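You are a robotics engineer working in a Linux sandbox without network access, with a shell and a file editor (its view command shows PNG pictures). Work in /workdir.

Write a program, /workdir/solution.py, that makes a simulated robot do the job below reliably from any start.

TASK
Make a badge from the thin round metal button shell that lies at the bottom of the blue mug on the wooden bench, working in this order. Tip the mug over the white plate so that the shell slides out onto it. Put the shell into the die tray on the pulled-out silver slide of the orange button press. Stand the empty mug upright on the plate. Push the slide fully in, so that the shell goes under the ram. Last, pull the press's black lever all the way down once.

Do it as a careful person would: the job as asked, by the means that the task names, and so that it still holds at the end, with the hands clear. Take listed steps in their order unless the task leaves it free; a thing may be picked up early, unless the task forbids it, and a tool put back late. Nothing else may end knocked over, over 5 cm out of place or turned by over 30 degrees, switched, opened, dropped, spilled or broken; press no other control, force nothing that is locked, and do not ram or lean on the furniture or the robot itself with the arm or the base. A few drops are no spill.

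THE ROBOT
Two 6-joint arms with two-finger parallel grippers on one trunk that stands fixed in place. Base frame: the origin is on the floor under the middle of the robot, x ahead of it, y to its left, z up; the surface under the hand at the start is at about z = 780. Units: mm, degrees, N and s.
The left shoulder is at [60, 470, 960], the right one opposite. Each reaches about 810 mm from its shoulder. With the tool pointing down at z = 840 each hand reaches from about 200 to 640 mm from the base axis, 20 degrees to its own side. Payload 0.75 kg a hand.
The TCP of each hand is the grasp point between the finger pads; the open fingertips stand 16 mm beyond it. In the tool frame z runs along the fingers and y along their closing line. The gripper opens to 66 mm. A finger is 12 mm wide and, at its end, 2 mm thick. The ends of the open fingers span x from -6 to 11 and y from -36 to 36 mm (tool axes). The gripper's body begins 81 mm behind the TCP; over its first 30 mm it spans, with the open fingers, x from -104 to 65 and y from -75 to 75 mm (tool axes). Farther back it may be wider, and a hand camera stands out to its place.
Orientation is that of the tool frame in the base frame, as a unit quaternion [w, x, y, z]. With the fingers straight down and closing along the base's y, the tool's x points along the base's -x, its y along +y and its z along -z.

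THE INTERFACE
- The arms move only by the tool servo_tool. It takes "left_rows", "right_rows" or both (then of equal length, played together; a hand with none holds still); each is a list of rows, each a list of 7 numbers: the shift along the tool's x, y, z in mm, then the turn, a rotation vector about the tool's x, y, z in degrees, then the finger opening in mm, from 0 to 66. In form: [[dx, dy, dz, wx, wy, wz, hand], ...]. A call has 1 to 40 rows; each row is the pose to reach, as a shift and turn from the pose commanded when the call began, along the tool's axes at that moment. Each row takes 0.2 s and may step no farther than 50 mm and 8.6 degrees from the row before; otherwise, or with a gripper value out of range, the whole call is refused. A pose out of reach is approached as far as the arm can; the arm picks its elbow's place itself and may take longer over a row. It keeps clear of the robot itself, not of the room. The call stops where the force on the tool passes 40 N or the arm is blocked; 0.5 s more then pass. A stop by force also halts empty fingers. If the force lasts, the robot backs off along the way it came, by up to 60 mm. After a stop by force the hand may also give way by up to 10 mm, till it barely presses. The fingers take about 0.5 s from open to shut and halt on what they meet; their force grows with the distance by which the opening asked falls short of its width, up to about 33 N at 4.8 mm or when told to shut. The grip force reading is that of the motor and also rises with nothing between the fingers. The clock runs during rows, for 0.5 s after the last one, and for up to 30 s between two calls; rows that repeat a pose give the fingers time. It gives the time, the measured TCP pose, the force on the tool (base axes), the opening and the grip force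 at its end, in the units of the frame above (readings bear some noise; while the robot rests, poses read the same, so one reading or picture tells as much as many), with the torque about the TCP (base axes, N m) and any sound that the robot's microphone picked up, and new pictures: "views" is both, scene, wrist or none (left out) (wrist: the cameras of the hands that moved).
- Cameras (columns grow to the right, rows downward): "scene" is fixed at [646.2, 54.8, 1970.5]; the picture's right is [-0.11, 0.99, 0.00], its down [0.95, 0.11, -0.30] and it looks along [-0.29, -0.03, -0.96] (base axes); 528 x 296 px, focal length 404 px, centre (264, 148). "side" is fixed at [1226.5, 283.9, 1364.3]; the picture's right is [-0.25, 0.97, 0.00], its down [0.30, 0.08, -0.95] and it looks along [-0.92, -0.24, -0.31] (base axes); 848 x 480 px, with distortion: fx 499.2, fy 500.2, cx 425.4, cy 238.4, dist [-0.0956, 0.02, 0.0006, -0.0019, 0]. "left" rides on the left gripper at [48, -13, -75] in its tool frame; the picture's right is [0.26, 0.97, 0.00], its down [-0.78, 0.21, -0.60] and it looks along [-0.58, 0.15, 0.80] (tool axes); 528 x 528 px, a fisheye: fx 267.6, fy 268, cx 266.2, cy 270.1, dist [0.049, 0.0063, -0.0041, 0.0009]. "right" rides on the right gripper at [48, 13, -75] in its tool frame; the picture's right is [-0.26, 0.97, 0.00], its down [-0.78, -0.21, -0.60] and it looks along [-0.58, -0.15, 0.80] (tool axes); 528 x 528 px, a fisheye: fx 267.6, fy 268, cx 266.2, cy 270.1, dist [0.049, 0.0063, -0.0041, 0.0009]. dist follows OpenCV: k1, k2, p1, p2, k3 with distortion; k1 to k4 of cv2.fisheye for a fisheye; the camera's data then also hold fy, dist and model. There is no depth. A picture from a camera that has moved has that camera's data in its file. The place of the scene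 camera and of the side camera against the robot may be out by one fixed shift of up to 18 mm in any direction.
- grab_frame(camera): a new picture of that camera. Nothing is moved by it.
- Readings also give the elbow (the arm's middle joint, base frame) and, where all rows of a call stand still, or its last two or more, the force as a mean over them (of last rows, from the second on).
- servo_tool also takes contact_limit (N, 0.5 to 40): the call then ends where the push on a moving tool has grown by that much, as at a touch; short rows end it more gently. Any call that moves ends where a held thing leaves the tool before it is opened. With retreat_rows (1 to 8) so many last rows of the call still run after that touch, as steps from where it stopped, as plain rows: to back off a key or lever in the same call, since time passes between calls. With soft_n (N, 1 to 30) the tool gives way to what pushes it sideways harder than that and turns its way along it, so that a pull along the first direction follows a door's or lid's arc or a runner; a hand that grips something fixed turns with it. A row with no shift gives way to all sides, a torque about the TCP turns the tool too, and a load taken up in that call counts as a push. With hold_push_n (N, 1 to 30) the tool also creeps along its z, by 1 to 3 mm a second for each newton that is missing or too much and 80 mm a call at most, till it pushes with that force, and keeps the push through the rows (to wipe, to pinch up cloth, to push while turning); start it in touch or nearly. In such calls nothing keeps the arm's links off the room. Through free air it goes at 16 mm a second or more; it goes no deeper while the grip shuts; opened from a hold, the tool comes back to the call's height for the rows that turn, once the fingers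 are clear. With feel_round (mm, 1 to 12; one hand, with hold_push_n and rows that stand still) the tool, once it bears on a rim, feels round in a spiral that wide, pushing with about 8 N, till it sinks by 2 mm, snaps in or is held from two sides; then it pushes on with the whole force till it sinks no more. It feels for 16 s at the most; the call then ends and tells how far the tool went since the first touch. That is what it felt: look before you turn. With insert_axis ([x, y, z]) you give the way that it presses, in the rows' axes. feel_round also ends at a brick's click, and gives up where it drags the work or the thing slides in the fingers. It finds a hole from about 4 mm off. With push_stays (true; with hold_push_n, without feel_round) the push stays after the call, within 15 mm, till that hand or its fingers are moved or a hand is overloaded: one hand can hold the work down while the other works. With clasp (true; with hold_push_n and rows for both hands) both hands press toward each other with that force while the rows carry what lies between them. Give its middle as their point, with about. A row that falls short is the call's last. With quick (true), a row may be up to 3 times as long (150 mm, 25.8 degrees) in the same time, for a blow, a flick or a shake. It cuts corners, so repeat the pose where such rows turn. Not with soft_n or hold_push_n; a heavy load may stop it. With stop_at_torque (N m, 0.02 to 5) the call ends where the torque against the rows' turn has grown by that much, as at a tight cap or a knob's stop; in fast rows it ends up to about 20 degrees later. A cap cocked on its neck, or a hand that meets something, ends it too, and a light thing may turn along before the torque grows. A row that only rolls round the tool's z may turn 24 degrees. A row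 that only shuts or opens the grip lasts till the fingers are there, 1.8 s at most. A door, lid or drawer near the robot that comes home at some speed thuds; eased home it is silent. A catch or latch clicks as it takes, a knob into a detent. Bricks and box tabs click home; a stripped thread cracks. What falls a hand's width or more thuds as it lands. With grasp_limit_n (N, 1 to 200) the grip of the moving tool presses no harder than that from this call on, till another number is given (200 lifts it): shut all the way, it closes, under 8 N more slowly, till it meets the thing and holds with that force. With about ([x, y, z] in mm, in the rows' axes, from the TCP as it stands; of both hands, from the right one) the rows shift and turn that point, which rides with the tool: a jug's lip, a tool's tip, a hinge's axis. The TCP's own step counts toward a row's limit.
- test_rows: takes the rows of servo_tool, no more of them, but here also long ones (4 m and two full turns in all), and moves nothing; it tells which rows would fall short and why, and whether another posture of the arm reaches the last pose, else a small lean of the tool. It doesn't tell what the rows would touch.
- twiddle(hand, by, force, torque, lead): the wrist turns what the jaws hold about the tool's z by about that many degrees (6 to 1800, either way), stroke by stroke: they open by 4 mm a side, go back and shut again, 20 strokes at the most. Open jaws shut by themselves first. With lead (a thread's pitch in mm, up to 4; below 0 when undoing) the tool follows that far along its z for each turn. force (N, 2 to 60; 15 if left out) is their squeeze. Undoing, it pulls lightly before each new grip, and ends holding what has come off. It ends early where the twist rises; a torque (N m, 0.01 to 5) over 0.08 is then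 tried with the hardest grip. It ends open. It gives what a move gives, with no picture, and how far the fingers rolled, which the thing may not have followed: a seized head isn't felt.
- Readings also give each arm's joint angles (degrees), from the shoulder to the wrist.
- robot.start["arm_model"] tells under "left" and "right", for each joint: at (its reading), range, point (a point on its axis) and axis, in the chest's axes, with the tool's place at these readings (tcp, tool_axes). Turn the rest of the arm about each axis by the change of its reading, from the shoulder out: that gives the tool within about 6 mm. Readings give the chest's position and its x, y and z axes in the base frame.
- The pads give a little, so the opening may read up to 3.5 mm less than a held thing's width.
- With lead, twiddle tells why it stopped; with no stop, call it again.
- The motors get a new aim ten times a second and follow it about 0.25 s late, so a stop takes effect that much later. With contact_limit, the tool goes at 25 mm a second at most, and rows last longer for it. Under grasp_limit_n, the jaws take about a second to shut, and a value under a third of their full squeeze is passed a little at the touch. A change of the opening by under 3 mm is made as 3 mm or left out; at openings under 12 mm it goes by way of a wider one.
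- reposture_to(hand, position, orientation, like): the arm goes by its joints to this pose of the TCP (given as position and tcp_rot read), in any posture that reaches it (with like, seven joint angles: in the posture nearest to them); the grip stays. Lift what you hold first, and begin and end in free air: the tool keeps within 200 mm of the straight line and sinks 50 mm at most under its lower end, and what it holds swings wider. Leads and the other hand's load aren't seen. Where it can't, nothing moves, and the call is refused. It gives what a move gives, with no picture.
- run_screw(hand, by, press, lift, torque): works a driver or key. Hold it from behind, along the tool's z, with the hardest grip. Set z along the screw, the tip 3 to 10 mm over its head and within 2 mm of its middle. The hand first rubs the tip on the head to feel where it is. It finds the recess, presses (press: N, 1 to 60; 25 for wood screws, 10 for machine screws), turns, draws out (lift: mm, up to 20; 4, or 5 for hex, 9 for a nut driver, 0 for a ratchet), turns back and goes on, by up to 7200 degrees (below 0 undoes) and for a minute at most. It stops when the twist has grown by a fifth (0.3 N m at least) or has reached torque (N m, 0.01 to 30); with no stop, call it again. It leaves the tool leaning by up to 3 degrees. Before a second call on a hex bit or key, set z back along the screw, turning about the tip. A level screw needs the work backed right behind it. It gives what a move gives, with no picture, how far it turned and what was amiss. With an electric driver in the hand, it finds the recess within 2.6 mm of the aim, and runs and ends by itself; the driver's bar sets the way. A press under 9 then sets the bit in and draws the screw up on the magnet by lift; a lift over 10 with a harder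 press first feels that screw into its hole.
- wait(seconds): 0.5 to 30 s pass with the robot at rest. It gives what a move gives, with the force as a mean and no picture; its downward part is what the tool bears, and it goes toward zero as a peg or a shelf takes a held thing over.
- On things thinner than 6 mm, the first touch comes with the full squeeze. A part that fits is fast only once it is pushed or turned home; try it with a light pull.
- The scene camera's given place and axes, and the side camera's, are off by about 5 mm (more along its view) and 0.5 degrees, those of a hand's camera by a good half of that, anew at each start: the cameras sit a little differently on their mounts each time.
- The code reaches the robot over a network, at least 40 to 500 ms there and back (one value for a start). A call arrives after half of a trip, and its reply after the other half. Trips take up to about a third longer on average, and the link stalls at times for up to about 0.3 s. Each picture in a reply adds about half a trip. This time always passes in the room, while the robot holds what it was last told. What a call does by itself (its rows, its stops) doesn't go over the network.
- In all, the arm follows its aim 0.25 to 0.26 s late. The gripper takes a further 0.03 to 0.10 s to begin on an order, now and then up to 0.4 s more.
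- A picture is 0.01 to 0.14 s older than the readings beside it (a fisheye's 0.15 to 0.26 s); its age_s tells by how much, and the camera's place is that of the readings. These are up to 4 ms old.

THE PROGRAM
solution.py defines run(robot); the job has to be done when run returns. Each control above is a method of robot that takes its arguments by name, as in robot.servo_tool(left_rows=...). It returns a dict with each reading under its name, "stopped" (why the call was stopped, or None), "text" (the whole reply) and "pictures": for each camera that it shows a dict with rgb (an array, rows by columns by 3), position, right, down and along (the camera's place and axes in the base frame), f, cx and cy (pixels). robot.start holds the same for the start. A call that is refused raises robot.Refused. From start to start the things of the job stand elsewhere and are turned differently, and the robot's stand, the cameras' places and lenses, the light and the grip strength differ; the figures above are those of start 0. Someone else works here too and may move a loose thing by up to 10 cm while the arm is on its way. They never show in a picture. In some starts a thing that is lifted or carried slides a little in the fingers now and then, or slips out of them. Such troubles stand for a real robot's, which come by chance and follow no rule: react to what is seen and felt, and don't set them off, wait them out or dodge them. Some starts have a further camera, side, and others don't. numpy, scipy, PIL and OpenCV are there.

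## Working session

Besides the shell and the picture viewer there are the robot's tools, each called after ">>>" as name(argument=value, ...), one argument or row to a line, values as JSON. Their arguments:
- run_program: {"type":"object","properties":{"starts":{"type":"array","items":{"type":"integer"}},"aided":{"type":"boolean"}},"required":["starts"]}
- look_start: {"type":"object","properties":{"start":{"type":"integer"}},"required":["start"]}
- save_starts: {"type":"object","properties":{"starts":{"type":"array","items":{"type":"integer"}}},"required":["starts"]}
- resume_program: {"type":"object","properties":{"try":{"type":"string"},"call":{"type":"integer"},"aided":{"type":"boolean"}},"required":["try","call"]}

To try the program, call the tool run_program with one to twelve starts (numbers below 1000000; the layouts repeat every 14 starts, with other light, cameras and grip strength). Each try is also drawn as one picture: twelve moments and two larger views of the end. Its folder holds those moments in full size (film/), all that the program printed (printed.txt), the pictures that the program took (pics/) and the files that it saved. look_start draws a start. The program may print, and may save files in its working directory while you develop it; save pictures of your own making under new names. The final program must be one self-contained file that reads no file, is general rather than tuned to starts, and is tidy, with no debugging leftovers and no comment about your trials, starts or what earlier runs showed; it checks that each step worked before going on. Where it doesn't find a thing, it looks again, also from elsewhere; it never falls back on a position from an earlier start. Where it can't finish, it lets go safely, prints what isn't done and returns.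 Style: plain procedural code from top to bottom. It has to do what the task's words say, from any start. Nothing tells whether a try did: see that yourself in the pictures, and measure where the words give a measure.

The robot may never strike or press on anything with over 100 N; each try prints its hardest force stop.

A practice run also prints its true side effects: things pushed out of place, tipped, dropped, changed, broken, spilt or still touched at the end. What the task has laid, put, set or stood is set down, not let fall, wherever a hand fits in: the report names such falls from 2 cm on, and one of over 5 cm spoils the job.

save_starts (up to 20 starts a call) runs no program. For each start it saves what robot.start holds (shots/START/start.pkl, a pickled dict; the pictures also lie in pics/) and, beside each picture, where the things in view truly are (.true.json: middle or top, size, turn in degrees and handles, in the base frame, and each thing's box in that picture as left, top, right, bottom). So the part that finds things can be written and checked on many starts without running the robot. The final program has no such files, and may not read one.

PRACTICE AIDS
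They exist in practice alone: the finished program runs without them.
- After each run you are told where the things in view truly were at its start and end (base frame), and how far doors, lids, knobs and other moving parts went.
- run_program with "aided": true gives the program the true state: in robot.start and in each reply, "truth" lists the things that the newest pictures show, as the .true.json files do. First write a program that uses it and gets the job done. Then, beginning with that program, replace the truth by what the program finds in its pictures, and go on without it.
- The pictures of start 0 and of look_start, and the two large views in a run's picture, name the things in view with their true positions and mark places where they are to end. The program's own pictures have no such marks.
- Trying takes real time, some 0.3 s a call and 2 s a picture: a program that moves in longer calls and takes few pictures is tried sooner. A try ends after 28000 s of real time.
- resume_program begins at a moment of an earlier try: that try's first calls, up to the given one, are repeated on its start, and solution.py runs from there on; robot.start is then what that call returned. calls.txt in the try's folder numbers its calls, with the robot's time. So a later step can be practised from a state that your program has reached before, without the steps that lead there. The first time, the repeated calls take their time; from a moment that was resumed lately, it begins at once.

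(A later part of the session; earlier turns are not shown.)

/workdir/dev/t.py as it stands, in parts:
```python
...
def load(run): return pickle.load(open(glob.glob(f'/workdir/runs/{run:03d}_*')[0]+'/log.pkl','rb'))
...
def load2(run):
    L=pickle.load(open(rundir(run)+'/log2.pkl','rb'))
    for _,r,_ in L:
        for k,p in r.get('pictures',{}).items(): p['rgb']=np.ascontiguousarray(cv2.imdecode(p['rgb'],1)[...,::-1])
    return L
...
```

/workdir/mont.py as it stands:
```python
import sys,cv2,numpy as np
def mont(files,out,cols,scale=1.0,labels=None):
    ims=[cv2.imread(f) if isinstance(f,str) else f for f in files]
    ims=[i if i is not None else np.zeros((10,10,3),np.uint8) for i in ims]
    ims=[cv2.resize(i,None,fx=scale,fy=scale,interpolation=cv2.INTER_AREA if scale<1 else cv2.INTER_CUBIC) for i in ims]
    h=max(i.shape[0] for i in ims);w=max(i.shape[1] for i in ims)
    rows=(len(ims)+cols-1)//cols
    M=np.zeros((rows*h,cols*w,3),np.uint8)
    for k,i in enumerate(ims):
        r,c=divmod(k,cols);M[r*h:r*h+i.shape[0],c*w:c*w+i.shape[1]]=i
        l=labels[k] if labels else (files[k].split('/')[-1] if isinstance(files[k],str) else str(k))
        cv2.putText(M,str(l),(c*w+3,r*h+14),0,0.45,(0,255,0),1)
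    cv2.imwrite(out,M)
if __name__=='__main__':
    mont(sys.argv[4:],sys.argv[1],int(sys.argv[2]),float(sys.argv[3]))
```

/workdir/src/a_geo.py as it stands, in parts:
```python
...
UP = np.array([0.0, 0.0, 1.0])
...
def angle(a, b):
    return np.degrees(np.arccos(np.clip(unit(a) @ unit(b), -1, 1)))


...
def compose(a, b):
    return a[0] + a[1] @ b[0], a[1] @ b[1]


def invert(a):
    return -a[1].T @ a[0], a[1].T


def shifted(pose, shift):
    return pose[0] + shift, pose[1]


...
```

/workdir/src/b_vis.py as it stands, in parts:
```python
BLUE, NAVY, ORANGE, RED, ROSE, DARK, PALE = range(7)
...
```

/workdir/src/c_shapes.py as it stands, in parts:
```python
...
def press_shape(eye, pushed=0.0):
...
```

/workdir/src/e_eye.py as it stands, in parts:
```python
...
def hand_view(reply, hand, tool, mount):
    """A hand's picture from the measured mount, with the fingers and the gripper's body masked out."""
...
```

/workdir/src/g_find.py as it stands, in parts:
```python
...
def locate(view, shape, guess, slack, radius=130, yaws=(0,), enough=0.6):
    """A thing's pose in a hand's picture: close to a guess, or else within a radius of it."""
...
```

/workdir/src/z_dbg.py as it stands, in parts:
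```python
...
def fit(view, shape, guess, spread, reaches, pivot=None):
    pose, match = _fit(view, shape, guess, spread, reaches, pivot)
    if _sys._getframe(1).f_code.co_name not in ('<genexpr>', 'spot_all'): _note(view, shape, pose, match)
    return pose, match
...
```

View /workdir/m.png

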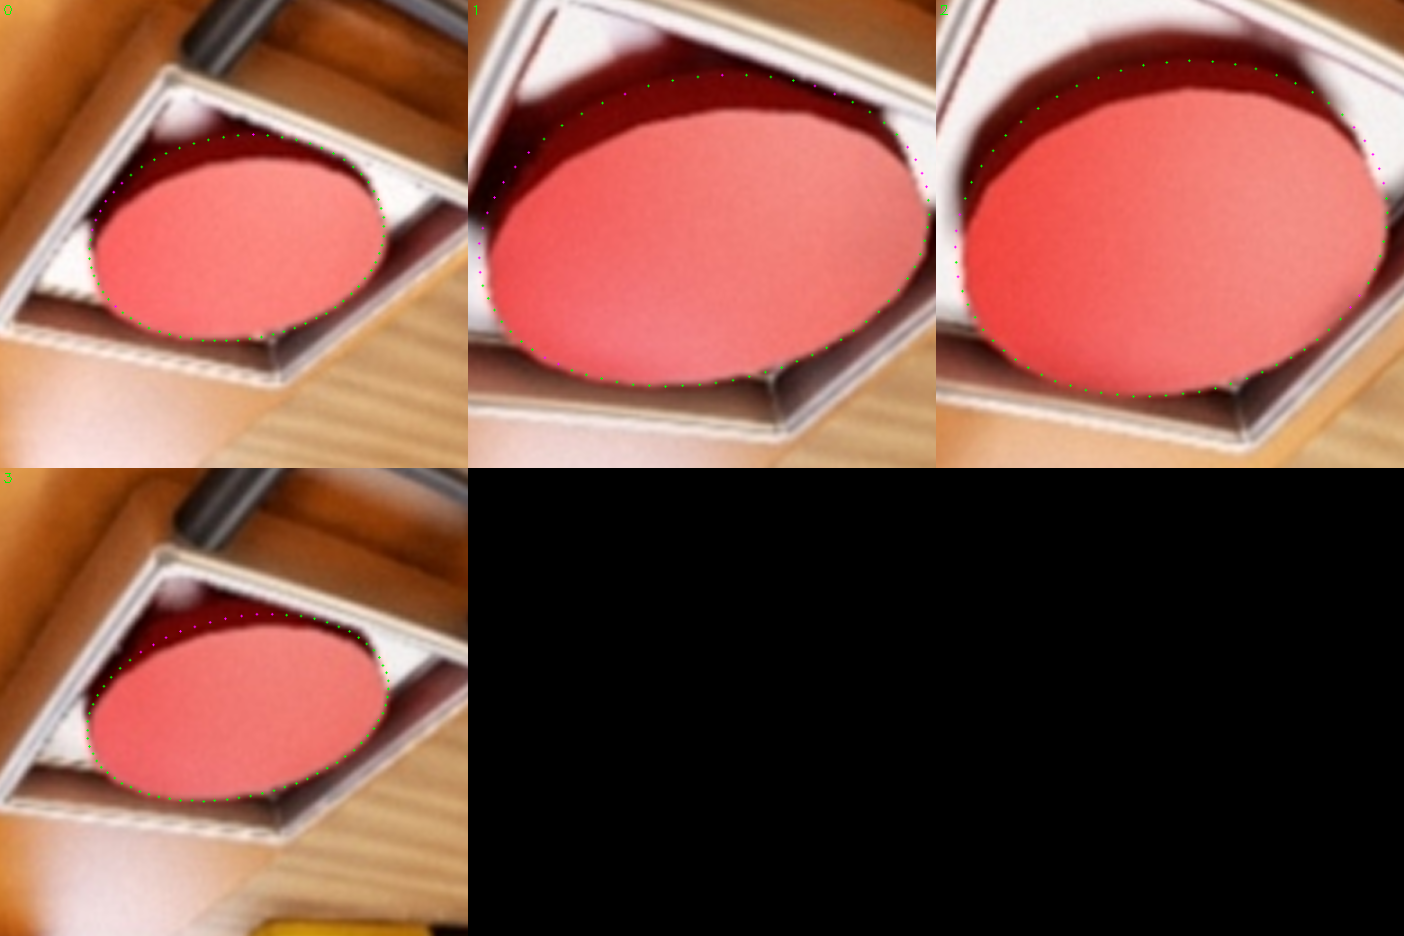

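```bash
cd /workdir; cat > dev/s3.py <<'E'
exec(open('/workdir/dev/t.py').read())
D=[]
for d in sorted(glob.glob('runs/01[4-9]_*')+glob.glob('runs/0[2-9]*')):
    if not glob.glob(d+'/log2.pkl'): continue
    run=f"{int(d[5:8])}_{d.split('start')[1]}"
    for w,r,c in load2(run):
        if r.get('pictures') and w=='load_press/look':
            f={n:p for n,p,*_ in c['fits']}
            D.append((run,c['n'],w,{k:r[k] for k in ('right_finger_gap',)}|{'pictures':{'right':r['pictures']['right']}},c['pose'],c['mount'],f.get('press_shape')))
pickle.dump(D,open('dev/tray_set.pkl','wb')); print(len(D))
E
python dev/s3.py
cat > dev/s4.py <<'E'
exec(open('/workdir/dev/t.py').read())
D=pickle.load(open('dev/tray_set.pkl','rb'))
for e in sys.argv[1:]:
  out=[]
  for run,n,w,r,pose,mount,press in D:
    v=hand_view(r,'right',pose,mount)
    R,G,B=cv2.GaussianBlur(v['rgb'].astype(np.float32),(0,0),.8).transpose(2,0,1)+12
    v['planes'][ROSE]=eval(e)
    s=locate(v,shell_face_shape,shifted(press,3.5*UP),4,30,enough=.0); m=fit(v,shell_face_shape,s,[1]*6,())[1]
    p,Rr=compose(invert(press),s); out.append([m,*p,angle(Rr[:,2],UP)])
  out=np.array(out); print(e,'\n',out.min(0),out.mean(0),out.max(0),[D[i][0] for i in np.argsort(-out[:,4])[:3]])
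E
python dev/s4.py "(R-G)*R/5e4" "(R-G)*R*R/1.2e7" "(R-.6*G)/150"
```

```text
31
(R-G)*R/5e4 
 [1.   0.23 0.45 1.2  0.13] [1.   2.   2.07 1.87 0.87] [1.   3.79 4.25 2.56 1.73] ['17_5', '14_4', '18_40005']
(R-G)*R*R/1.2e7 
 [0.94 1.2  1.18 0.27 0.41] [1.   2.98 2.88 0.94 0.99] [1.   4.46 4.78 1.72 1.97] ['17_5', '14_4', '18_40003']
(R-.6*G)/150 
 [ 0.94 -0.93 -0.66  1.75  0.47] [0.99 1.1  1.37 2.79 0.83] [1.   3.05 3.64 3.77 1.32] ['17_5', '17_11', '14_10']
```

```bash
cd /workdir; cp -r src dev/src_v2; grep -h -A1 "push_slide/look" runs/01[4-8]*/trace.txt | grep -v TRUE | grep "fit <l" | awk '{print $4}' | sort | tr '\n' ' '; grep -h -A2 "push_slide/look" runs/01[4-7]*/trace.txt | grep "fit <l s0.[1-9]" | awk '{print $4}' | sort | tr '\n' ' '; echo; echo press:; grep -h "^    fit press" runs/01[78]*/trace.txt | awk '{print $4}' | sort | uniq -c | head -12 | tr '\n' ' '; echo; echo mug:;  grep -h "^    fit mug s0.[1-9]" runs/01[78]*/trace.txt | awk '{print $4}' | sort | uniq -c | head -30 | tr -s ' ' | tr '\n' ' '; echo; echo shell:;  grep -h "^    fit shell " runs/018*/trace.txt | awk '{print $4}' | sort | uniq -c | head -8 | tr -s ' ' | tr '\n' ' '
```

```text
m0.56 m0.63 m0.64 m0.65 m0.67 m0.67 m0.68 m0.72 m0.76 m0.76 m0.77 m0.78 m0.60 m0.61 m0.61 m0.62 m0.63 m0.64 m0.70 m0.71 m0.73 m0.74 m0.76 m0.77 m0.77 m0.78 m0.80 m0.82 
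press:
      1 m0.50       1 m0.59       1 m0.62       1 m0.65       1 m0.66       3 m0.67       6 m0.68       4 m0.69       5 m0.70       6 m0.71       6 m0.72      13 m0.73 
mug:
 1 m0.27  3 m0.56  2 m0.57  1 m0.58  1 m0.60  4 m0.61  1 m0.62  2 m0.63  2 m0.64  4 m0.65  2 m0.66  1 m0.67  1 m0.70  1 m0.72  1 m0.76  3 m0.78  3 m0.79  5 m0.80  3 m0.81  4 m0.82  1 m0.83  4 m0.84  1 m0.86  1 m0.87  2 m0.88  1 m0.89  2 m0.90  8 m0.91  2 m0.92  8 m0.93 
shell:
 1 m0.49  1 m0.63  1 m0.64  1 m0.66  1 m0.67  1 m0.70  1 m0.72  1 m0.74 
```

```bash
cd /workdir; cat > dev/s6.py <<'E'
exec(open('/workdir/dev/t.py').read())
k=0
for d in sorted(glob.glob('runs/013_*')+glob.glob('runs/018_*')+glob.glob('runs/017_start30*')):
    run=f"{int(d[5:8])}_{d.split('start')[1]}"
    for w,r,c in load2(run):
        if r.get('pictures') and w in('load_press/look','push_slide/look') and c['fits']:
            if w=='push_slide/look' and c['grip']==0: continue
            v=hand_view(r,'right',c['pose'],c['mount']); press=c['fits'][0][1]
            P=list(range(0,41,4)) if w[0]=='l' else list(range(100,59,-4))
            M=[fit(v,lambda e:press_shape(e,p),press,[10,10,10,4,4,4],(10,5,2))[1] for p in P]
            print(run,c['n'],w[:4],P[np.argmax(M)],(np.array(M)*100).round().astype(int))
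E
python dev/s6.py
```

```text
13_4 125 push 92 [77 87 90 77 75 66 61 58 60 61 53]
13_4 137 push 100 [87 79 74 74 59 58 57 62 54 53 52]
17_3007 68 load 0 [83 82 56 54 49 44 44 46 44 40 41]
17_3007 99 push 100 [89 80 75 73 59 61 57 59 56 54 51]
17_3015 70 load 0 [73 66 56 54 51 48 44 46 44 42 44]
17_3015 94 load 0 [72 67 53 51 48 46 44 46 45 45 44]
17_3015 126 push 100 [84 78 72 72 56 53 54 57 48 50 47]
17_303 68 load 0 [81 75 55 49 46 42 41 42 39 39 42]
18_40001 68 load 0 [76 72 54 56 52 45 43 44 46 41 43]
18_40001 100 push 100 [88 76 66 64 57 59 54 58 49 49 48]
18_40002 67 load 0 [83 76 57 55 48 46 38 47 40 39 37]
18_40002 99 push 100 [91 82 74 73 61 65 59 63 54 57 53]
18_40003 76 load 0 [84 82 74 55 54 45 46 46 46 43 46]
18_40003 111 push 100 [86 79 74 73 59 59 57 61 52 53 50]
18_40004 68 load 0 [83 80 53 52 46 44 41 44 41 39 42]
18_40004 98 load 4 [66 68 47 47 38 35 29 26 30 30 27]
18_40004 132 push 100 [89 79 73 74 61 64 56 62 55 57 53]
18_40005 69 load 0 [86 80 60 59 55 51 50 50 49 41 47]
18_40005 102 push 100 [88 82 75 71 59 56 54 59 52 52 50]
18_40006 68 load 0 [83 78 53 52 50 45 37 45 44 35 43]
18_40006 101 push 100 [92 83 76 75 63 62 58 63 56 53 51]
18_40007 72 load 0 [66 65 52 53 48 44 41 45 44 37 44]
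18_40007 104 push 100 [78 75 69 61 54 54 56 61 56 52 48]
18_40008 73 load 0 [75 73 57 56 52 45 43 45 47 41 47]
18_40008 107 push 100 [89 83 73 72 58 59 59 62 52 56 51]
18_40009 75 load 0 [82 76 52 52 48 47 45 48 33 39 37]
18_40009 110 push 100 [90 81 74 74 61 59 59 62 53 54 51]
18_40010 71 load 0 [76 71 55 56 50 44 36 37 37 32 36]
18_40010 106 push 100 [89 76 72 72 59 57 55 61 53 52 51]
18_40011 75 load 0 [71 68 53 55 52 43 41 46 47 40 43]
18_40011 108 push 100 [84 76 70 68 57 56 53 58 53 49 47]
18_40012 68 load 0 [89 85 64 63 58 51 47 48 54 45 49]
18_40012 100 push 100 [91 85 78 74 61 61 62 63 60 55 52]
```

```bash
cd /workdir && ls && cat mk.sh && wc -l src/* && cat src/a_geo* src/b_vis* src/c_shapes*
```

```text
dev
m.png
m2.png
m_scene.png
m_side.png
mk.sh
mont.py
pics
runs
shots
solution.py
src
start0
summ.py
cd /workdir; if [ "$1" = final ]; then cat src/[a-y]_*.py > solution.py; else cat src/[a-z]_*.py $2 > solution.py || exit 1; fi; python -c "import ast;ast.parse(open('solution.py').read())"; wc -l solution.py
  103 src/a_geo.py
   78 src/b_vis.py
   77 src/c_shapes.py
   89 src/d_fit.py
   34 src/e_eye.py
  220 src/f_arm.py
   96 src/g_find.py
  478 src/h_job.py
  104 src/z_dbg.py
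 1279 total
"""Make a badge: tip the shell out of the mug onto the plate, put it into the press's die tray,
stand the mug on the plate, push the slide in and pull the lever.

A pose is a pair (position in mm, rotation matrix). The arms' readings are some degrees off, so
every thing is measured with the camera of the hand that works on it, shortly before it is touched.
"""
import cv2
import numpy as np
from scipy.interpolate import CubicSpline
from scipy.ndimage import map_coordinates
from scipy.optimize import least_squares
from scipy.spatial.transform import Rotation

BENCH = 780.0
UP = np.array([0.0, 0.0, 1.0])


# ---------------------------------------------------------------- poses

def turn(vector):
    return Rotation.from_rotvec(np.radians(vector)).as_matrix()


def turn_vector(R):
    return np.degrees(Rotation.from_matrix(R).as_rotvec())


def unit(v):
    return v / (np.linalg.norm(v, axis=-1, keepdims=True) + 1e-12)


def heading(v):
    return np.degrees(np.arctan2(v[1], v[0]))


def angle(a, b):
    return np.degrees(np.arccos(np.clip(unit(a) @ unit(b), -1, 1)))


def aim(azimuth, tilt, roll=0.0):
    """Tool axes with the fingers tilted from straight down toward an azimuth."""
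    return turn([0, 0, azimuth]) @ turn([0, 180 - tilt, 0]) @ turn([0, 0, roll])


def compose(a, b):
    return a[0] + a[1] @ b[0], a[1] @ b[1]


def invert(a):
    return -a[1].T @ a[0], a[1].T


def shifted(pose, shift):
    return pose[0] + shift, pose[1]


def backed(pose, distance):
    return pose[0] - distance * pose[1][:, 2], pose[1]


def apart(a, b):
    """How far two poses differ, in mm, with a degree counted as 1.5 mm."""
    return np.linalg.norm(a[0] - b[0]) + 1.5 * np.linalg.norm(turn_vector(a[1] @ b[1].T))


def levelled(pose):
    """A pose with its z as it is and its x turned toward the base's x."""
    return pose[0], Rotation.align_vectors([pose[1][:, 2]], [UP])[0].as_matrix()


def on_bench(p, height=0.0, yaw=0.0):
    return np.array([p[0], p[1], BENCH + height]), turn([0, 0, yaw])


def tool_pose(reply, hand):
    return np.array(reply[hand + '_position'], float), Rotation.from_quat(np.roll(reply[hand + '_tcp_rot'], -1)).as_matrix()


# ---------------------------------------------------------------- cameras

def camera_pose(pic):
    U, _, Vt = np.linalg.svd(np.column_stack([pic['right'], pic['down'], pic['along']]))
    return np.array(pic['position'], float), U @ Vt


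def to_pixels(pic, Q):
    """Pixels of points that are given in the camera's axes."""
    k = pic.get('dist')
    if pic.get('model') == 'fisheye':
        r = np.hypot(Q[..., 0], Q[..., 1]) + 1e-9
        t = np.arctan2(r, Q[..., 2])
        s = t * (1 + k[0] * t**2 + k[1] * t**4 + k[2] * t**6 + k[3] * t**8) / r
        x, y = Q[..., 0] * s, Q[..., 1] * s
        x = np.where(t < 1.5, x, 9)
    else:
        depth = np.maximum(Q[..., 2], 1)
        x, y = Q[..., 0] / depth, Q[..., 1] / depth
        if k is not None:
            r2 = x * x + y * y
            s = 1 + k[0] * r2 + k[1] * r2**2 + k[4] * r2**3
            x, y = x * s + 2 * k[2] * x * y + k[3] * (r2 + 2 * x * x), y * s + k[2] * (r2 + 2 * y * y) + 2 * k[3] * x * y
    return np.stack([pic['f'] * x + pic['cx'], pic.get('fy', pic['f']) * y + pic['cy']], axis=-1)


BLUE, NAVY, ORANGE, RED, ROSE, DARK, PALE = range(7)


def make_view(pic):
    """A picture with its camera's pose, its colour planes and a mask of where things can show."""
    r, g, b = cv2.GaussianBlur(pic['rgb'].astype(np.float32), (0, 0), 0.8).transpose(2, 0, 1) + 12
    blue = (b - r) / (b + r)
    planes = np.array([blue, (np.sqrt(b) - 1.5 * np.sqrt(r)) / 12, -blue, 1.5 * (r - g) / (r + g), (r - g) / 200,
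                       -np.sqrt(r) / 12, np.sqrt(b) / 12])
    free = np.zeros(r.shape, np.uint8)
    free[3:-3, 3:-3] = 1
    if pic.get('model') == 'fisheye':
        rows, columns = np.indices(r.shape)
        free[np.hypot(columns - pic['cx'], rows - pic['cy']) > 1.12 * pic['f']] = 0
    return dict(pic, eye=camera_pose(pic), planes=planes, free=free)


def sample(view, plane, uv):
    return map_coordinates(view['planes'], [np.broadcast_to(plane, uv.shape[:-1]), uv[..., 1], uv[..., 0]], order=1, mode='nearest')


def in_sight(view, uv):
    rows, columns = view['free'].shape
    return view['free'][np.clip(uv[..., 1], 0, rows - 1).astype(int), np.clip(uv[..., 0], 0, columns - 1).astype(int)] > 0


# ---------------------------------------------------------------- outlines
# An outline is (points, tangents, planes): at each point its colour plane falls toward the outside.

def stroke(points, plane, spacing):
    """The outline along a chain of points."""
    points = np.asarray(points, float)
    run = np.r_[0, np.cumsum(np.linalg.norm(np.diff(points, axis=0), axis=1))]
    at = np.linspace(0, run[-1], 2 * max(1, round(run[-1] / spacing)) + 1)[1::2]
    i = np.searchsorted(run, at) - 1
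    T = unit(points[i + 1] - points[i])
    return points[i] + T * (at - run[i])[:, None], T, np.full(len(at), plane)


def join(outlines):
    return tuple(np.concatenate(column) for column in zip(*outlines))


def ring(radius, z, start=0.0, end=2 * np.pi, n=49):
    a = np.linspace(start, end, n)
    return np.column_stack([radius * np.cos(a), radius * np.sin(a), np.full(n, float(z))])


def block(x0, x1, half_width, z0, z1):
    return np.array([[x, y, z] for x in (x0, x1) for y in (-half_width, half_width) for z in (z0, z1)], float)


def rod(a, b, radius):
    along = unit(np.subtract(b, a))
    across = ring(radius, 0, n=25)[:, :2] @ [np.cross(along, UP), UP]
    return np.vstack([a + across, b + across])


def silhouettes(parts, eye):
    """The outline of convex parts (corners, plane, spacing), each of which hides those after it."""
    outlines, covers = [], []
    for corners, plane, spacing in parts:
        z = unit(corners.mean(0) - eye)
        x = unit(np.cross(z, [0.3, 0.5, 0.1]))
        axes = np.column_stack([x, np.cross(z, x), z])
        Q = (corners - eye) @ axes
        order = cv2.convexHull((1000 * Q[:, :2] / np.maximum(Q[:, 2:], 1)).astype(np.float32), returnPoints=False)[:, 0]
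        loop = corners[np.r_[order, order[0]]]
        if spacing:
            P, T, K = stroke(loop, plane, spacing)
            clear = np.ones(len(P), bool)
            for normals in covers:
                clear &= ((P - eye) @ normals.T).min(1) < -1.5
            outlines.append((P[clear], T[clear], K[clear]))
        covers.append(unit(np.cross(loop[:-1] - eye, loop[1:] - eye)))
    return join(outlines)


# ---------------------------------------------------------------- the things' shapes, as seen from an eye
# Mug: origin under its foot, x toward the handle. Plate: origin under its middle. Shell: origin in its middle.
# Press: origin on the floor of the pulled-out die tray, x the way the slide goes in.

MUG_RADIUS, MUG_FOOT, MUG_HEIGHT = 39.0, 35.4, 95.0
MUG_HANDLE = CubicSpline(range(8), [[41.3, 0, 16.3], [55.2, 0, 23.5], [65.2, 0, 36.1], [71.2, 0, 49.1],
                                    [71.7, 0, 60.8], [66.9, 0, 71.9], [57.3, 0, 79.9], [46.8, 0, 79.7]])
PLATE_RADIUS, PLATE_HEIGHT, PLATE_FLOOR = 134.0, 24.0, 6.0
SHELL_RADIUS, SHELL_HEIGHT = 28.0, 7.0
TRAY_HEIGHT, SLIDE_TRAVEL = 27.0, 100.0
SLIDE_BAR = np.array([-63.0, 0.0, 4.0])
LEVER_BAR, LEVER_PIVOT = np.array([48.0, 0.0, 298.0]), np.array([170.0, 0.0, 153.0])


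def mug_shape(eye):
    middle = np.arctan2(eye[1], eye[0])
    half = np.arccos(min(0.95, MUG_RADIUS / np.hypot(eye[0], eye[1])))
    low, high = ring(37.7, 8, middle - half, middle + half, 2), ring(39.1, 92, middle - half, middle + half, 2)
    outlines = [stroke(ring(MUG_FOOT, 1, middle + 0.85 * half, middle - 0.85 * half), BLUE, 4), stroke([low[0], high[0]], NAVY, 5),
                stroke(ring(38.7, 94.3, middle - half, middle + half), NAVY, 5), stroke([high[1], low[1]], NAVY, 5)]
    if eye[2] > MUG_HEIGHT + 20:
        outlines.append(stroke(ring(MUG_RADIUS, 94, middle - half, middle + half - 2 * np.pi), BLUE, 5))
    u = np.linspace(0.5, 6.7, 22)
    P, T = MUG_HANDLE(u), unit(MUG_HANDLE(u, 1))
    outward, across = np.cross([0, 1.0, 0], T), unit(np.cross(T, P - eye))
    a, b = 3.9 * (across * outward).sum(1), 6.9 * across[:, 1]
    side = (3.9 * a[:, None] * outward + np.outer(6.9 * b, [0, 1, 0])) / np.hypot(a, b)[:, None]
    P, T = np.vstack([P + side, P - side]), np.vstack([T, -T])
    ray = P[:, None] + unit(P - eye)[:, None] * np.linspace(-150, 150, 61)[:, None]
    clear = ~((np.hypot(ray[..., 0], ray[..., 1]) < MUG_RADIUS + 2) & (np.abs(ray[..., 2] - MUG_HEIGHT / 2) < MUG_HEIGHT / 2 + 2)).any(1)
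    return join(outlines + [(P[clear], T[clear], np.full(clear.sum(), NAVY))])


def filled_mug_shape(eye):
    """From high above, the shell shows red behind the near half of the rim."""
    middle = np.arctan2(eye[1], eye[0])
    return join([mug_shape(eye), stroke(ring(MUG_RADIUS - 6, MUG_HEIGHT, middle + 1.5, middle - 1.5), RED, 2)])


def plate_shape(eye):
    return stroke(ring(PLATE_RADIUS, PLATE_HEIGHT, 2 * np.pi, 0, 97), PALE, 8)


def shell_shape(eye):
    return silhouettes([(np.vstack([ring(SHELL_RADIUS - 0.3, z * SHELL_HEIGHT / 2) for z in (-1, 1)]), RED, 2.5)], eye)


def shell_face_shape(eye):
    """In the tray, whose walls mirror it, only the shell's top has a clear edge."""
    return stroke(ring(SHELL_RADIUS, SHELL_HEIGHT / 2, 2 * np.pi, 0), ROSE, 2.5)


def press_shape(eye, pushed=0.0):
    slid = np.array([pushed, 0, 0])
    loop = np.array([[-38, -29.7, 4], [-57, -29.7, 4], [-61.3, -28, 4], [-63, -23.7, 4]]) + slid
    loop = np.vstack([loop, loop[::-1] * [1, -1, 1]])
    outlines = [silhouettes([
        (rod(LEVER_BAR - [0, 44, 0], LEVER_BAR + [0, 44, 0], 9.5), DARK, 5),
        (block(74.6, 74.6, 24.1, 97, 140.5), ORANGE, 4),
        (block(74.6, 193, 24.1, 97, 140.5), ORANGE, 0),
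        (np.vstack([ring(26, 38), ring(26, 62)]) + [100, 0, 0], PALE, 0),
        (block(-37, 37, 37, 9.5, 9.5) + slid, PALE, 3),
        (block(160, 193, 24.1, -9.5, 97), ORANGE, 0),
        *[(rod(a, b, 4.5), DARK, 0) for a, b in zip(loop, loop[1:])],
        (block(-50.5, 193, 65.4, -22.5, -9.5), ORANGE, 8)], eye)]
    for a, b in (loop[:2], loop[3:5], loop[6:]):
        side = 4.5 * unit(np.cross(b - a, a - eye))
        for chain in ([a + side, b + side], [b - side, a - side]):
            inner = np.linalg.norm(chain[0] + chain[1] - 2 * loop.mean(0)) < np.linalg.norm(a + b - 2 * loop.mean(0))
            outlines.append(stroke(chain, BLUE if inner else DARK, 3))
    return join(outlines)


def loaded_press_shape(eye):
    return press_shape(eye, SLIDE_TRAVEL)
```

```bash
cd /workdir && cat src/d_fit* src/e_eye* src/f_arm*
```

```text
# ---------------------------------------------------------------- fitting outlines to pictures

def outline_pixels(view, Q, T):
    """Pixels and outward normals of an outline that is given in the camera's axes."""
    uv = to_pixels(view, Q)
    t = unit(to_pixels(view, Q + 0.2 * T) - uv)
    return uv, np.stack([t[..., 1], -t[..., 0]], axis=-1)


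def find_edges(view, planes, uv, normals, reach):
    """Offset and size of the steepest fall along each normal."""
    s = np.arange(-reach - 1, reach + 1.01, 0.5)
    values = sample(view, planes[:, None], uv[:, None] + normals[:, None] * s[:, None])
    fall, s = values[:, :-4] - values[:, 4:], s[2:-2]
    k = np.clip(np.argmax(fall * np.exp(-0.5 * (s / reach)**2), axis=1), 1, len(s) - 2)
    a, b, c = (fall[np.arange(len(uv)), k + i] for i in (-1, 0, 1))
    return s[k] + 0.25 * np.clip((a - c) / np.minimum(a - 2 * b + c, -1e-9), -2, 2), b


def fit(view, shape, guess, spread, reaches, pivot=None):
    """The pose near a guess at which a shape lies on the picture's edges, and the share of it that does.
    spread is the expected error: three shifts, and three turns about the pivot."""
    pivot = guess[0] if pivot is None else pivot
    to_camera = invert(view['eye'])
    x, spread = np.zeros(6), np.array(spread, float)

    def posed(y):
        E = turn(y[3:])
        return pivot + E @ (guess[0] - pivot + y[:3]), E @ guess[1]

    for reach in (*reaches, None):
        p, R = compose(to_camera, posed(x))
        P, T, K = shape(-R.T @ p)
        uv, normals = outline_pixels(view, P @ R.T + p, T @ R.T)
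        offset, size = find_edges(view, K, uv, normals, reach or 3)
        seen = in_sight(view, uv)
        good = seen & (size > 0.05)
        if good.sum() < 10:
            return guess, 0.0
        if reach is None:
            return posed(x), (good & (np.abs(offset) < 1.5)).sum() / max(seen.sum(), 0.4 * len(uv))
        P, edges, normals = P[good], (uv + normals * offset[:, None])[good], normals[good]

        def misfit(y):
            p, R = compose(to_camera, posed(y))
            d = ((to_pixels(view, P @ R.T + p) - edges) * normals).sum(1) / max(0.5, reach / 5)
            return np.r_[np.sign(d) * np.sqrt(np.log1p(d * d)), y / spread]

        x = least_squares(misfit, x, x_scale=spread, max_nfev=15).x


def contrast(view, shape, pose, shifts, width):
    """How well a shape stands out when it is moved from a pose by each of the shifts."""
    p, R = compose(invert(view['eye']), pose)
    P, T, K = shape(-R.T @ p)
    uv, normals = outline_pixels(view, P @ R.T + p + (shifts @ view['eye'][1])[:, None], T @ R.T)
    fall = sample(view, K, uv - width * normals) - sample(view, K, uv + width * normals)
    seen = in_sight(view, uv)
    return (np.clip(fall, -0.3, 0.3) * seen).sum(1) / np.maximum(seen.sum(1), 0.7 * len(P)) / 0.3


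def best_first(rated):
    return sorted(rated, key=lambda entry: -entry[1])


def level_grid(n):
    return np.array([[x, y, 0.0] for x in range(-n, n + 1) for y in range(-n, n + 1)])


def search(view, shape, guess, radius, slack, yaws):
    """The poses within a radius of a guess, at its height, where a shape stands out; each with how well, the best first.
    slack is how many mm its edges may be off."""
    scale = view['f'] / np.linalg.norm(guess[0] - view['eye'][0])
    width = max(2.5, slack * scale)
    step = 0.8 * width / scale
    tile, rough = step * level_grid(4), []
    for middle in 9 * step * level_grid(int(radius / step / 9 + 0.5)):
        if np.linalg.norm(middle) < radius + 6 * step:
            scores = contrast(view, shape, (guess[0] + middle, guess[1]), tile, width)
            rough.append((guess[0] + middle + tile[scores.argmax()], scores.max()))
    tile, found = step / 2 * level_grid(3), []
    for p, _ in best_first(rough)[:8]:
        turned = [guess[1] @ turn([0, 0, yaw]) for yaw in yaws]
        scores = np.array([contrast(view, shape, (p, R), tile, width) for R in turned])
        i, k = np.unravel_index(scores.argmax(), scores.shape)
        found.append(((p + tile[k], turned[i]), scores.max()))
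    return best_first(found)


def finger_shape(gap):
    outlines = []
    for side in (-1, 1):
        chains = ([[-17.55, 4.3, -29.4], [-1.35, 0, 15.6], [7.8, 0, 15.6]], [[7.8, 3, 15.6], [12.9, 13.7, -9.4]])
        outlines += [stroke(((np.array(chain) + [0, gap / 2, 0]) * [1, side, 1])[::side], DARK, 2.5) for chain in chains]
    return join(outlines)


def camera_mount(reply, hand):
    """The pose of a hand's camera on its tool, measured from the fingers in its picture."""
    view, tool = make_view(reply['pictures'][hand]), tool_pose(reply, hand)
    fingers = finger_shape(reply[hand + '_finger_gap'])
    grid = np.arange(-15, 15.1, 1.5)
    shifts = np.array(np.meshgrid(grid, grid, grid)).reshape(3, -1).T
    best = shifts[contrast(view, lambda eye: fingers, tool, shifts, 3).argmax()]
    seen, match = fit(view, lambda eye: fingers, (tool[0] + best, tool[1]), [5, 5, 5, 0.25, 0.25, 0.25], (6, 3, 2), view['eye'][0])
    return compose(invert(seen if match > 0.5 else tool), view['eye'])


def hand_view(reply, hand, tool, mount):
    """A hand's picture from the measured mount, with the fingers and the gripper's body masked out."""
    view = make_view(reply['pictures'][hand])
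    view.update(eye=compose(tool, mount), tool=tool)
    finger = np.array([[-36, 8, -80], [-1.35, 0, 15.6], [7.8, 0, 15.6], [7.8, 3, 15.6], [15, 18, -20], [27, 27, -32], [30, 50, -55], [0, 60, -80]])
    finger[:, 1] += reply[hand + '_finger_gap'] / 2
    body = np.array([[-50, -90, -57], [-50, 90, -57], [-50, 90, -130], [-50, -90, -130]])
    for corners in (finger, finger * [1, -1, 1], body):
        edge = np.linspace(corners, np.roll(corners, -1, 0), 8, axis=1).reshape(-1, 3)
        uv = to_pixels(view, (edge - mount[0]) @ mount[1]).round().astype(np.int32)
        cv2.fillPoly(view['free'], [uv], 0)
        cv2.polylines(view['free'], [uv], True, 0, 7)
    return view


# ---------------------------------------------------------------- moving the arms
# Each joint stands off its motor's reading by an offset, which is learned from the hand's pictures.
# Each motor trails its command by a lead that depends on the way it turns, which is learned from
# the readings. An arm's 'q' and 'pose' have the offsets in them; its 'motors' and 'command' don't.

JOINTS = [0, 1, 3, 4, 5, 6]
FIRST_LEADS = np.array([[-0.2, -1.7, -0.55, -0.4, -0.35, -0.5], [0.2, 0.3, 0.55, 0.4, 0.35, 0.5]])
WORKING_POSTURE = np.array([0.0, 22, 98, 0, 60, 0])


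class Unfinished(Exception):
    """A step can't be done."""


class Slipped(Unfinished):
    """A hand has lost what it held."""


def make_arm(robot, hand):
    start = robot.start
    model = {key: np.array(value, float) for key, value in start['arm_model'][hand].items()}
    arm = dict(robot=robot, hand=hand, model=model, limits=model['range'][JOINTS].T, leads=FIRST_LEADS,
               chest=(np.array(start['chest position'], float), np.array(start['chest axes'], float).T),
               offsets=np.zeros(6), sightings=[], mount=camera_mount(start, hand), scene_shift=np.zeros(3),
               command=tool_pose(start, hand), grip=start[hand + '_finger_gap'], held=None)
    arm['limits'][:, 2] = 16, 172
    take_readings(arm, start)
    return arm


def forward(arm, q):
    """The tool's pose at joint angles q, and how it changes with them."""
    model, frame, lines = arm['model'], arm['chest'], []
    for j, reading in zip(JOINTS, q):
        point, axis = model['point'][j], unit(model['axis'][j])
        lines.append((frame[0] + frame[1] @ point, frame[1] @ axis))
        E = turn(axis * (reading - model['at'][j]))
        frame = compose(frame, (point - E @ point, E))
    p, R = compose(frame, (model['tcp'], Rotation.from_matrix(model['tool_axes'].T).as_matrix()))
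    points, axes = np.array(lines).transpose(1, 0, 2)
    return (p, R), np.vstack([np.radians(np.cross(axes, p - points)).T, 3 * axes.T])


def inverse(arm, q, pose):
    """The joint angles near q for a pose, and by how many mm they miss it."""
    for _ in range(40):
        (p, R), J = forward(arm, q)
        error = np.r_[pose[0] - p, 3 * turn_vector(pose[1] @ R.T)]
        if np.linalg.norm(error) < 0.02:
            break
        step = np.linalg.solve(J.T @ J + 0.003 * np.eye(6), J.T @ error)
        q = q + step * min(1, 12 / np.abs(step).max())
        q[:3] = np.clip(q, *arm['limits'])[:3]
    return q, np.linalg.norm(error)


def posture(arm, pose, bend=None):
    """The joint angles for a pose with the wrist bent down (1) or up (-1), and their strain:
    how far they fall short of the pose, or come too near a limit or a straight wrist."""
    q, short = inverse(arm, arm['q'], pose)
    if q[4] * (bend or arm['q'][4]) < 0:
        q, short = inverse(arm, q * [1, 1, 1, 1, -1, 1] + [0, 0, 0, 180, 0, 180], pose)
    q = (q + 180) % 360 - 180
    motors = q - arm['offsets']
    room = min((motors - arm['limits'][0]).min(), (arm['limits'][1] - motors).min(), abs(motors[4]) - 8)
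    return q, short + max(0, 8 - room)


def take_readings(arm, reply):
    hand = arm['hand']
    arm['motors'] = inverse(arm, np.array(reply[hand + '_joint angles'], float)[JOINTS], tool_pose(reply, hand))[0]
    arm['q'] = arm['motors'] + arm['offsets']
    arm['pose'], arm['gap'] = forward(arm, arm['q'])[0], reply[hand + '_finger_gap']


def calibrate(arm, thing, height):
    """Learn the offsets from a thing just seen, which stands level so high over the bench. Gives its pose anew.
    Sightings of a thing that has stayed in place have to agree with each other, too.
    In the working posture the offsets turn the tool by some degrees, but shift it by only some mm."""
    def placed(sighting, offsets):
        return compose(forward(arm, sighting[0] + offsets)[0], sighting[1])

    def misfit(offsets):
        parts = [(forward(arm, WORKING_POSTURE + offsets)[0][0] - forward(arm, WORKING_POSTURE)[0][0]) / 5, offsets / [3, 2, 2, 5, 3, 4]]
        for z, group in arm['sightings']:
            poses = [placed(sighting, offsets) for sighting in group]
            table = np.array([[*p / 2, *np.degrees(R[:2, 2]) / 1.5, *np.degrees(R[:2, 0]) / 2] for p, R in poses])
            due = table.mean(0)
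            due[2:5] = z / 2, 0, 0
            parts.append((table - due).ravel())
        return np.concatenate(parts)

    if not arm['sightings'] or apart(thing, placed(arm['sightings'][-1][1][-1], arm['offsets'])) > 35:
        arm['sightings'].append((BENCH + height, []))
    latest = arm['motors'], compose(invert(arm['pose']), thing)
    arm['sightings'][-1][1].append(latest)
    arm['offsets'] = least_squares(misfit, arm['offsets'], loss='soft_l1', f_scale=2).x
    arm['q'] = arm['motors'] + arm['offsets']
    arm['pose'] = forward(arm, arm['q'])[0]
    return placed(latest, arm['offsets'])


def between(a, b, step, swing=6.0):
    """Poses on the straight way from a to b."""
    w = turn_vector(a[1].T @ b[1])
    n = int(max(1, np.ceil(np.linalg.norm(b[0] - a[0]) / step), np.ceil(np.linalg.norm(w) / swing)))
    return [(a[0] + (b[0] - a[0]) * k / n, a[1] @ turn(w * k / n)) for k in range(1, n + 1)]


def resting_command(arm, reply, commands):
    """The pose that stays commanded after a call: its last, or after a stop the one as far as the tool got."""
    measured = tool_pose(reply, arm['hand'])
    if "on the row's line" in (reply['stopped'] or ''):
        way = unit(commands[-1][0] - arm['command'][0])
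        nearest = min(commands, key=lambda pose: abs((measured[0] - pose[0]) @ way))
        return shifted(nearest, way * ((measured[0] - nearest[0]) @ way))
    return measured if reply['stopped'] else commands[-1]


def send(arm, commands, picture=False, **options):
    """Play commanded poses. Gives the last reply."""
    commands = [pose for a, b in zip([arm['command']] + commands, commands) for pose in between(a, b, 45, 8)]
    while True:
        part, commands = commands[:40], commands[40:]
        steps = [compose(invert(arm['command']), pose) for pose in part]
        rows = [[*p.tolist(), *turn_vector(R).tolist(), float(arm['grip'])] for p, R in steps]
        reply = arm['robot'].servo_tool(**{arm['hand'] + '_rows': rows}, views='wrist' if picture else 'none', **options)
        arm['command'] = resting_command(arm, reply, part)
        take_readings(arm, reply)
        if arm['held'] and arm['gap'] < 4:
            arm['held'] = None
            raise Slipped(f"the {arm['hand']} hand lost its hold")
        if reply['stopped'] or not commands:
            return reply


def present_lead(arm):
    return inverse(arm, arm['motors'], arm['command'])[0] - arm['motors']


def follow(arm, poses, touching=False, **options):
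    """Lead the tool through poses. Gives why it was stopped, if it was."""
    q, lead = arm['q'], present_lead(arm)
    way, commands = np.zeros(6), []
    for pose in poses:
        ahead = inverse(arm, q, pose)[0]
        way = np.where(np.abs(ahead - q) > 0.04, np.sign(ahead - q), way)
        q, lead = ahead, np.where(way > 0, arm['leads'][1], np.where(way < 0, arm['leads'][0], lead))
        commands.append(forward(arm, np.clip(q - arm['offsets'] + lead, *arm['limits']))[0])
    stopped = send(arm, commands + commands[-1:], **options)['stopped']
    if not stopped and not touching:
        lead = np.clip(present_lead(arm), FIRST_LEADS[0] - 2.5, FIRST_LEADS[1] + 1.5)
        down, up = arm['leads']
        arm['leads'] = np.array([np.where(way < 0, lead, np.minimum(down, lead)), np.where(way > 0, lead, np.maximum(up, lead))])
    return stopped


def way_to(arm, pose, step):
    """Poses on the straight way to a pose, turned so that the joints go evenly."""
    p, q, goal = arm['pose'][0], arm['q'], posture(arm, pose)[0]
    n = int(max(1, np.ceil(np.linalg.norm(pose[0] - p) / step), np.ceil(np.abs(goal - q).max() / 7)))
    return [(p + (pose[0] - p) * k / n, forward(arm, q + (goal - q) * k / n)[0][1]) for k in range(1, n)] + [pose]


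def move(arm, pose, step=30.0, within=12.0):
    """Go straight to a pose through free air, till the readings are within so many mm of it."""
    stops = 0
    for _ in range(4):
        if follow(arm, way_to(arm, pose, step)):
            set_grip(arm, arm['grip'])
            stops += 1
        if stops > 1:
            raise Unfinished(f"something is in the {arm['hand']} arm's way")
        if apart(arm['pose'], pose) < within:
            return
        step = min(step, 15)
    if apart(arm['pose'], pose) > within + 20:
        raise Unfinished(f"the {arm['hand']} arm can't get to where it has to")


def travel(arm, pose, bend):
    """Go to a pose high over the bench, and bend the wrist to the given side on the way."""
    if arm['q'][4] * bend < 0:
        motors = posture(arm, pose, bend)[0] - arm['offsets']
        p, R = forward(arm, motors)[0]
        rotation, like = np.roll(Rotation.from_matrix(R).as_quat(), 1), np.insert(motors, 2, 0)
        reply = arm['robot'].reposture_to(hand=arm['hand'], position=p.tolist(), orientation=rotation.tolist(), like=like.tolist())
        arm['command'] = resting_command(arm, reply, [(p, R)])
        take_readings(arm, reply)
    else:
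        move(arm, pose, 40)


def lower(arm, pose, depth, lag=5.0):
    """Go down to a pose and on below it, by depth at the most, till something holds the hand back by lag."""
    for below in np.arange(4, depth + 1, 4):
        goal = shifted(pose, -below * UP)
        if follow(arm, between(arm['pose'], goal, 3), touching=True) or arm['pose'][0][2] - goal[0][2] > lag:
            break


def relax(arm):
    """Command the pose that the tool is in, so that it neither presses on anything nor bears its load."""
    arm['leads'] = (arm['leads'] + FIRST_LEADS) / 2
    send(arm, [forward(arm, arm['motors'] + arm['leads'].mean(0))[0]])


def set_grip(arm, opening, **options):
    arm['grip'] = opening
    send(arm, [arm['command']] * 2, **options)


def look(arm):
    reply = send(arm, [arm['command']], picture=True)
    return hand_view(reply, arm['hand'], arm['pose'], arm['mount'])


def strain(arm, poses, bend):
    return max(posture(arm, pose, bend)[1] for pose in poses)
```

```bash
cd /workdir && cat src/g_find* 
```

```text
# ---------------------------------------------------------------- finding things

BENCH_MIDDLE, LEFT_MIDDLE, ALL_ROUND = (520.0, 0.0), (460.0, 260.0), range(0, 360, 12)


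def scene_view(arm):
    """A new picture of the scene camera, placed so that it agrees with this arm."""
    view = make_view(arm['robot'].grab_frame(camera='scene')['pictures']['scene'])
    return dict(view, eye=shifted(view['eye'], arm['scene_shift']))


def spot_all(scene, shape, guess, radius, slack, yaws=(0,)):
    """The poses that a thing may have in the scene camera's picture; each with how well it shows, the best first."""
    rated = []
    for pose, score in search(scene, shape, guess, radius, slack, yaws):
        pose, match = fit(scene, shape, pose, [8, 8, 0.5, 0.2, 0.2, 3], (3, 2))
        rated.append((pose, (score + match) / 2))
    return best_first(rated)


def spot(scene, shape, guess, radius, slack, yaws=(0,)):
    """Where a thing most likely is in the scene camera's picture, and whether it shows well there."""
    pose, rating = spot_all(scene, shape, guess, radius, slack, yaws)[0]
    return pose, rating > 0.5


def align_scene(arm, shape, pose):
    """Make the scene camera agree with an arm on where a thing is."""
    seen, sure = spot(scene_view(arm), shape, pose, 30, 4)
    if sure:
        arm['scene_shift'] = arm['scene_shift'] + pose[0] - seen[0]


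def spot_mug(scene, shape, ruled_out=()):
    """The likeliest place of the mug in the left arm's reach, away from those where it was sought in vain."""
    places = [pose for pose, _ in spot_all(scene, shape, on_bench(LEFT_MIDDLE), 360, 5, ALL_ROUND)]
    return min(places, key=lambda pose: sum(np.linalg.norm(pose[0] - p) < 70 for p in ruled_out))


def locate(view, shape, guess, slack, radius=130, yaws=(0,), enough=0.6):
    """A thing's pose in a hand's picture: close to a guess, or else within a radius of it."""
    for reach, turns in ((12, (0,)), (radius, yaws)):
        found = search(view, shape, guess, reach, slack, turns)[0][0]
        starts = [shifted(pose, shift) for pose in (guess, found) for shift in np.vstack([np.zeros(3), 6 * np.eye(3), -6 * np.eye(3)])]
        pose = best_first(fit(view, shape, start, [10, 10, 10, 4, 4, 4], (14, 8, 4, 2)) for start in starts)[0][0]
        pose, match = fit(view, shape, pose, [10, 10, 10, 4, 4, 4], (8, 4, 2))
        if match > enough:
            return pose
    return None


def hide(view, shape, pose):
    """Mask out what a held thing covers."""
    p, R = compose(invert(view['eye']), pose)
    blot = cv2.convexHull(to_pixels(view, shape(-R.T @ p)[0] @ R.T + p).round().astype(np.int32))
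    free = view['free'].copy()
    cv2.fillPoly(free, [blot], 0)
    cv2.polylines(free, [blot], True, 0, 9)
    return dict(view, free=free)


def bearing(arm, p):
    """The azimuth of a place from the arm's shoulder."""
    return heading(p - compose(arm['chest'], (arm['model']['point'][1], np.eye(3)))[0])


def watch_pose(arm, p, press):
    """A tool pose, clear of the press, from which a place shows in the free middle of the hand's picture."""
    azimuth = bearing(arm, p)
    for back in range(90, 300, 30):
        tcp = on_bench(p - turn([0, 0, azimuth]) @ [back, 0, 0], 190)[0]
        x, y, _ = press[1].T @ (tcp - press[0])
        for tilt in (20, 30, 40):
            if (x < -110 or y > 200) and strain(arm, [(tcp, aim(azimuth, tilt))], 1) < 1:
                return tcp, aim(azimuth, tilt)
    return None


def seek(arm, shape, guess, slack, press, yaws=(0,), enough=0.6):
    """Look for a thing from above: where it is expected, then from places all round."""
    arm['grip'] = 0 if arm['held'] else 66
    for shift in ([0, 0, 0], [-70, 100, 0], [70, 100, 0], [70, -100, 0], [-70, -100, 0]):
        pose = watch_pose(arm, guess[0] + shift, press)
        if pose:
            if arm['pose'][0][2] < BENCH + 120:
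                move(arm, (on_bench(backed(arm['pose'], 30)[0], 160)[0], arm['pose'][1]))
            travel(arm, pose, 1)
            view = look(arm)
            if arm['held']:
                view = hide(view, shell_shape, compose(view['tool'], arm['held']))
            found = locate(view, shape, shifted(guess, shift), slack, 160, yaws, enough)
            if found:
                return found
    return None
```

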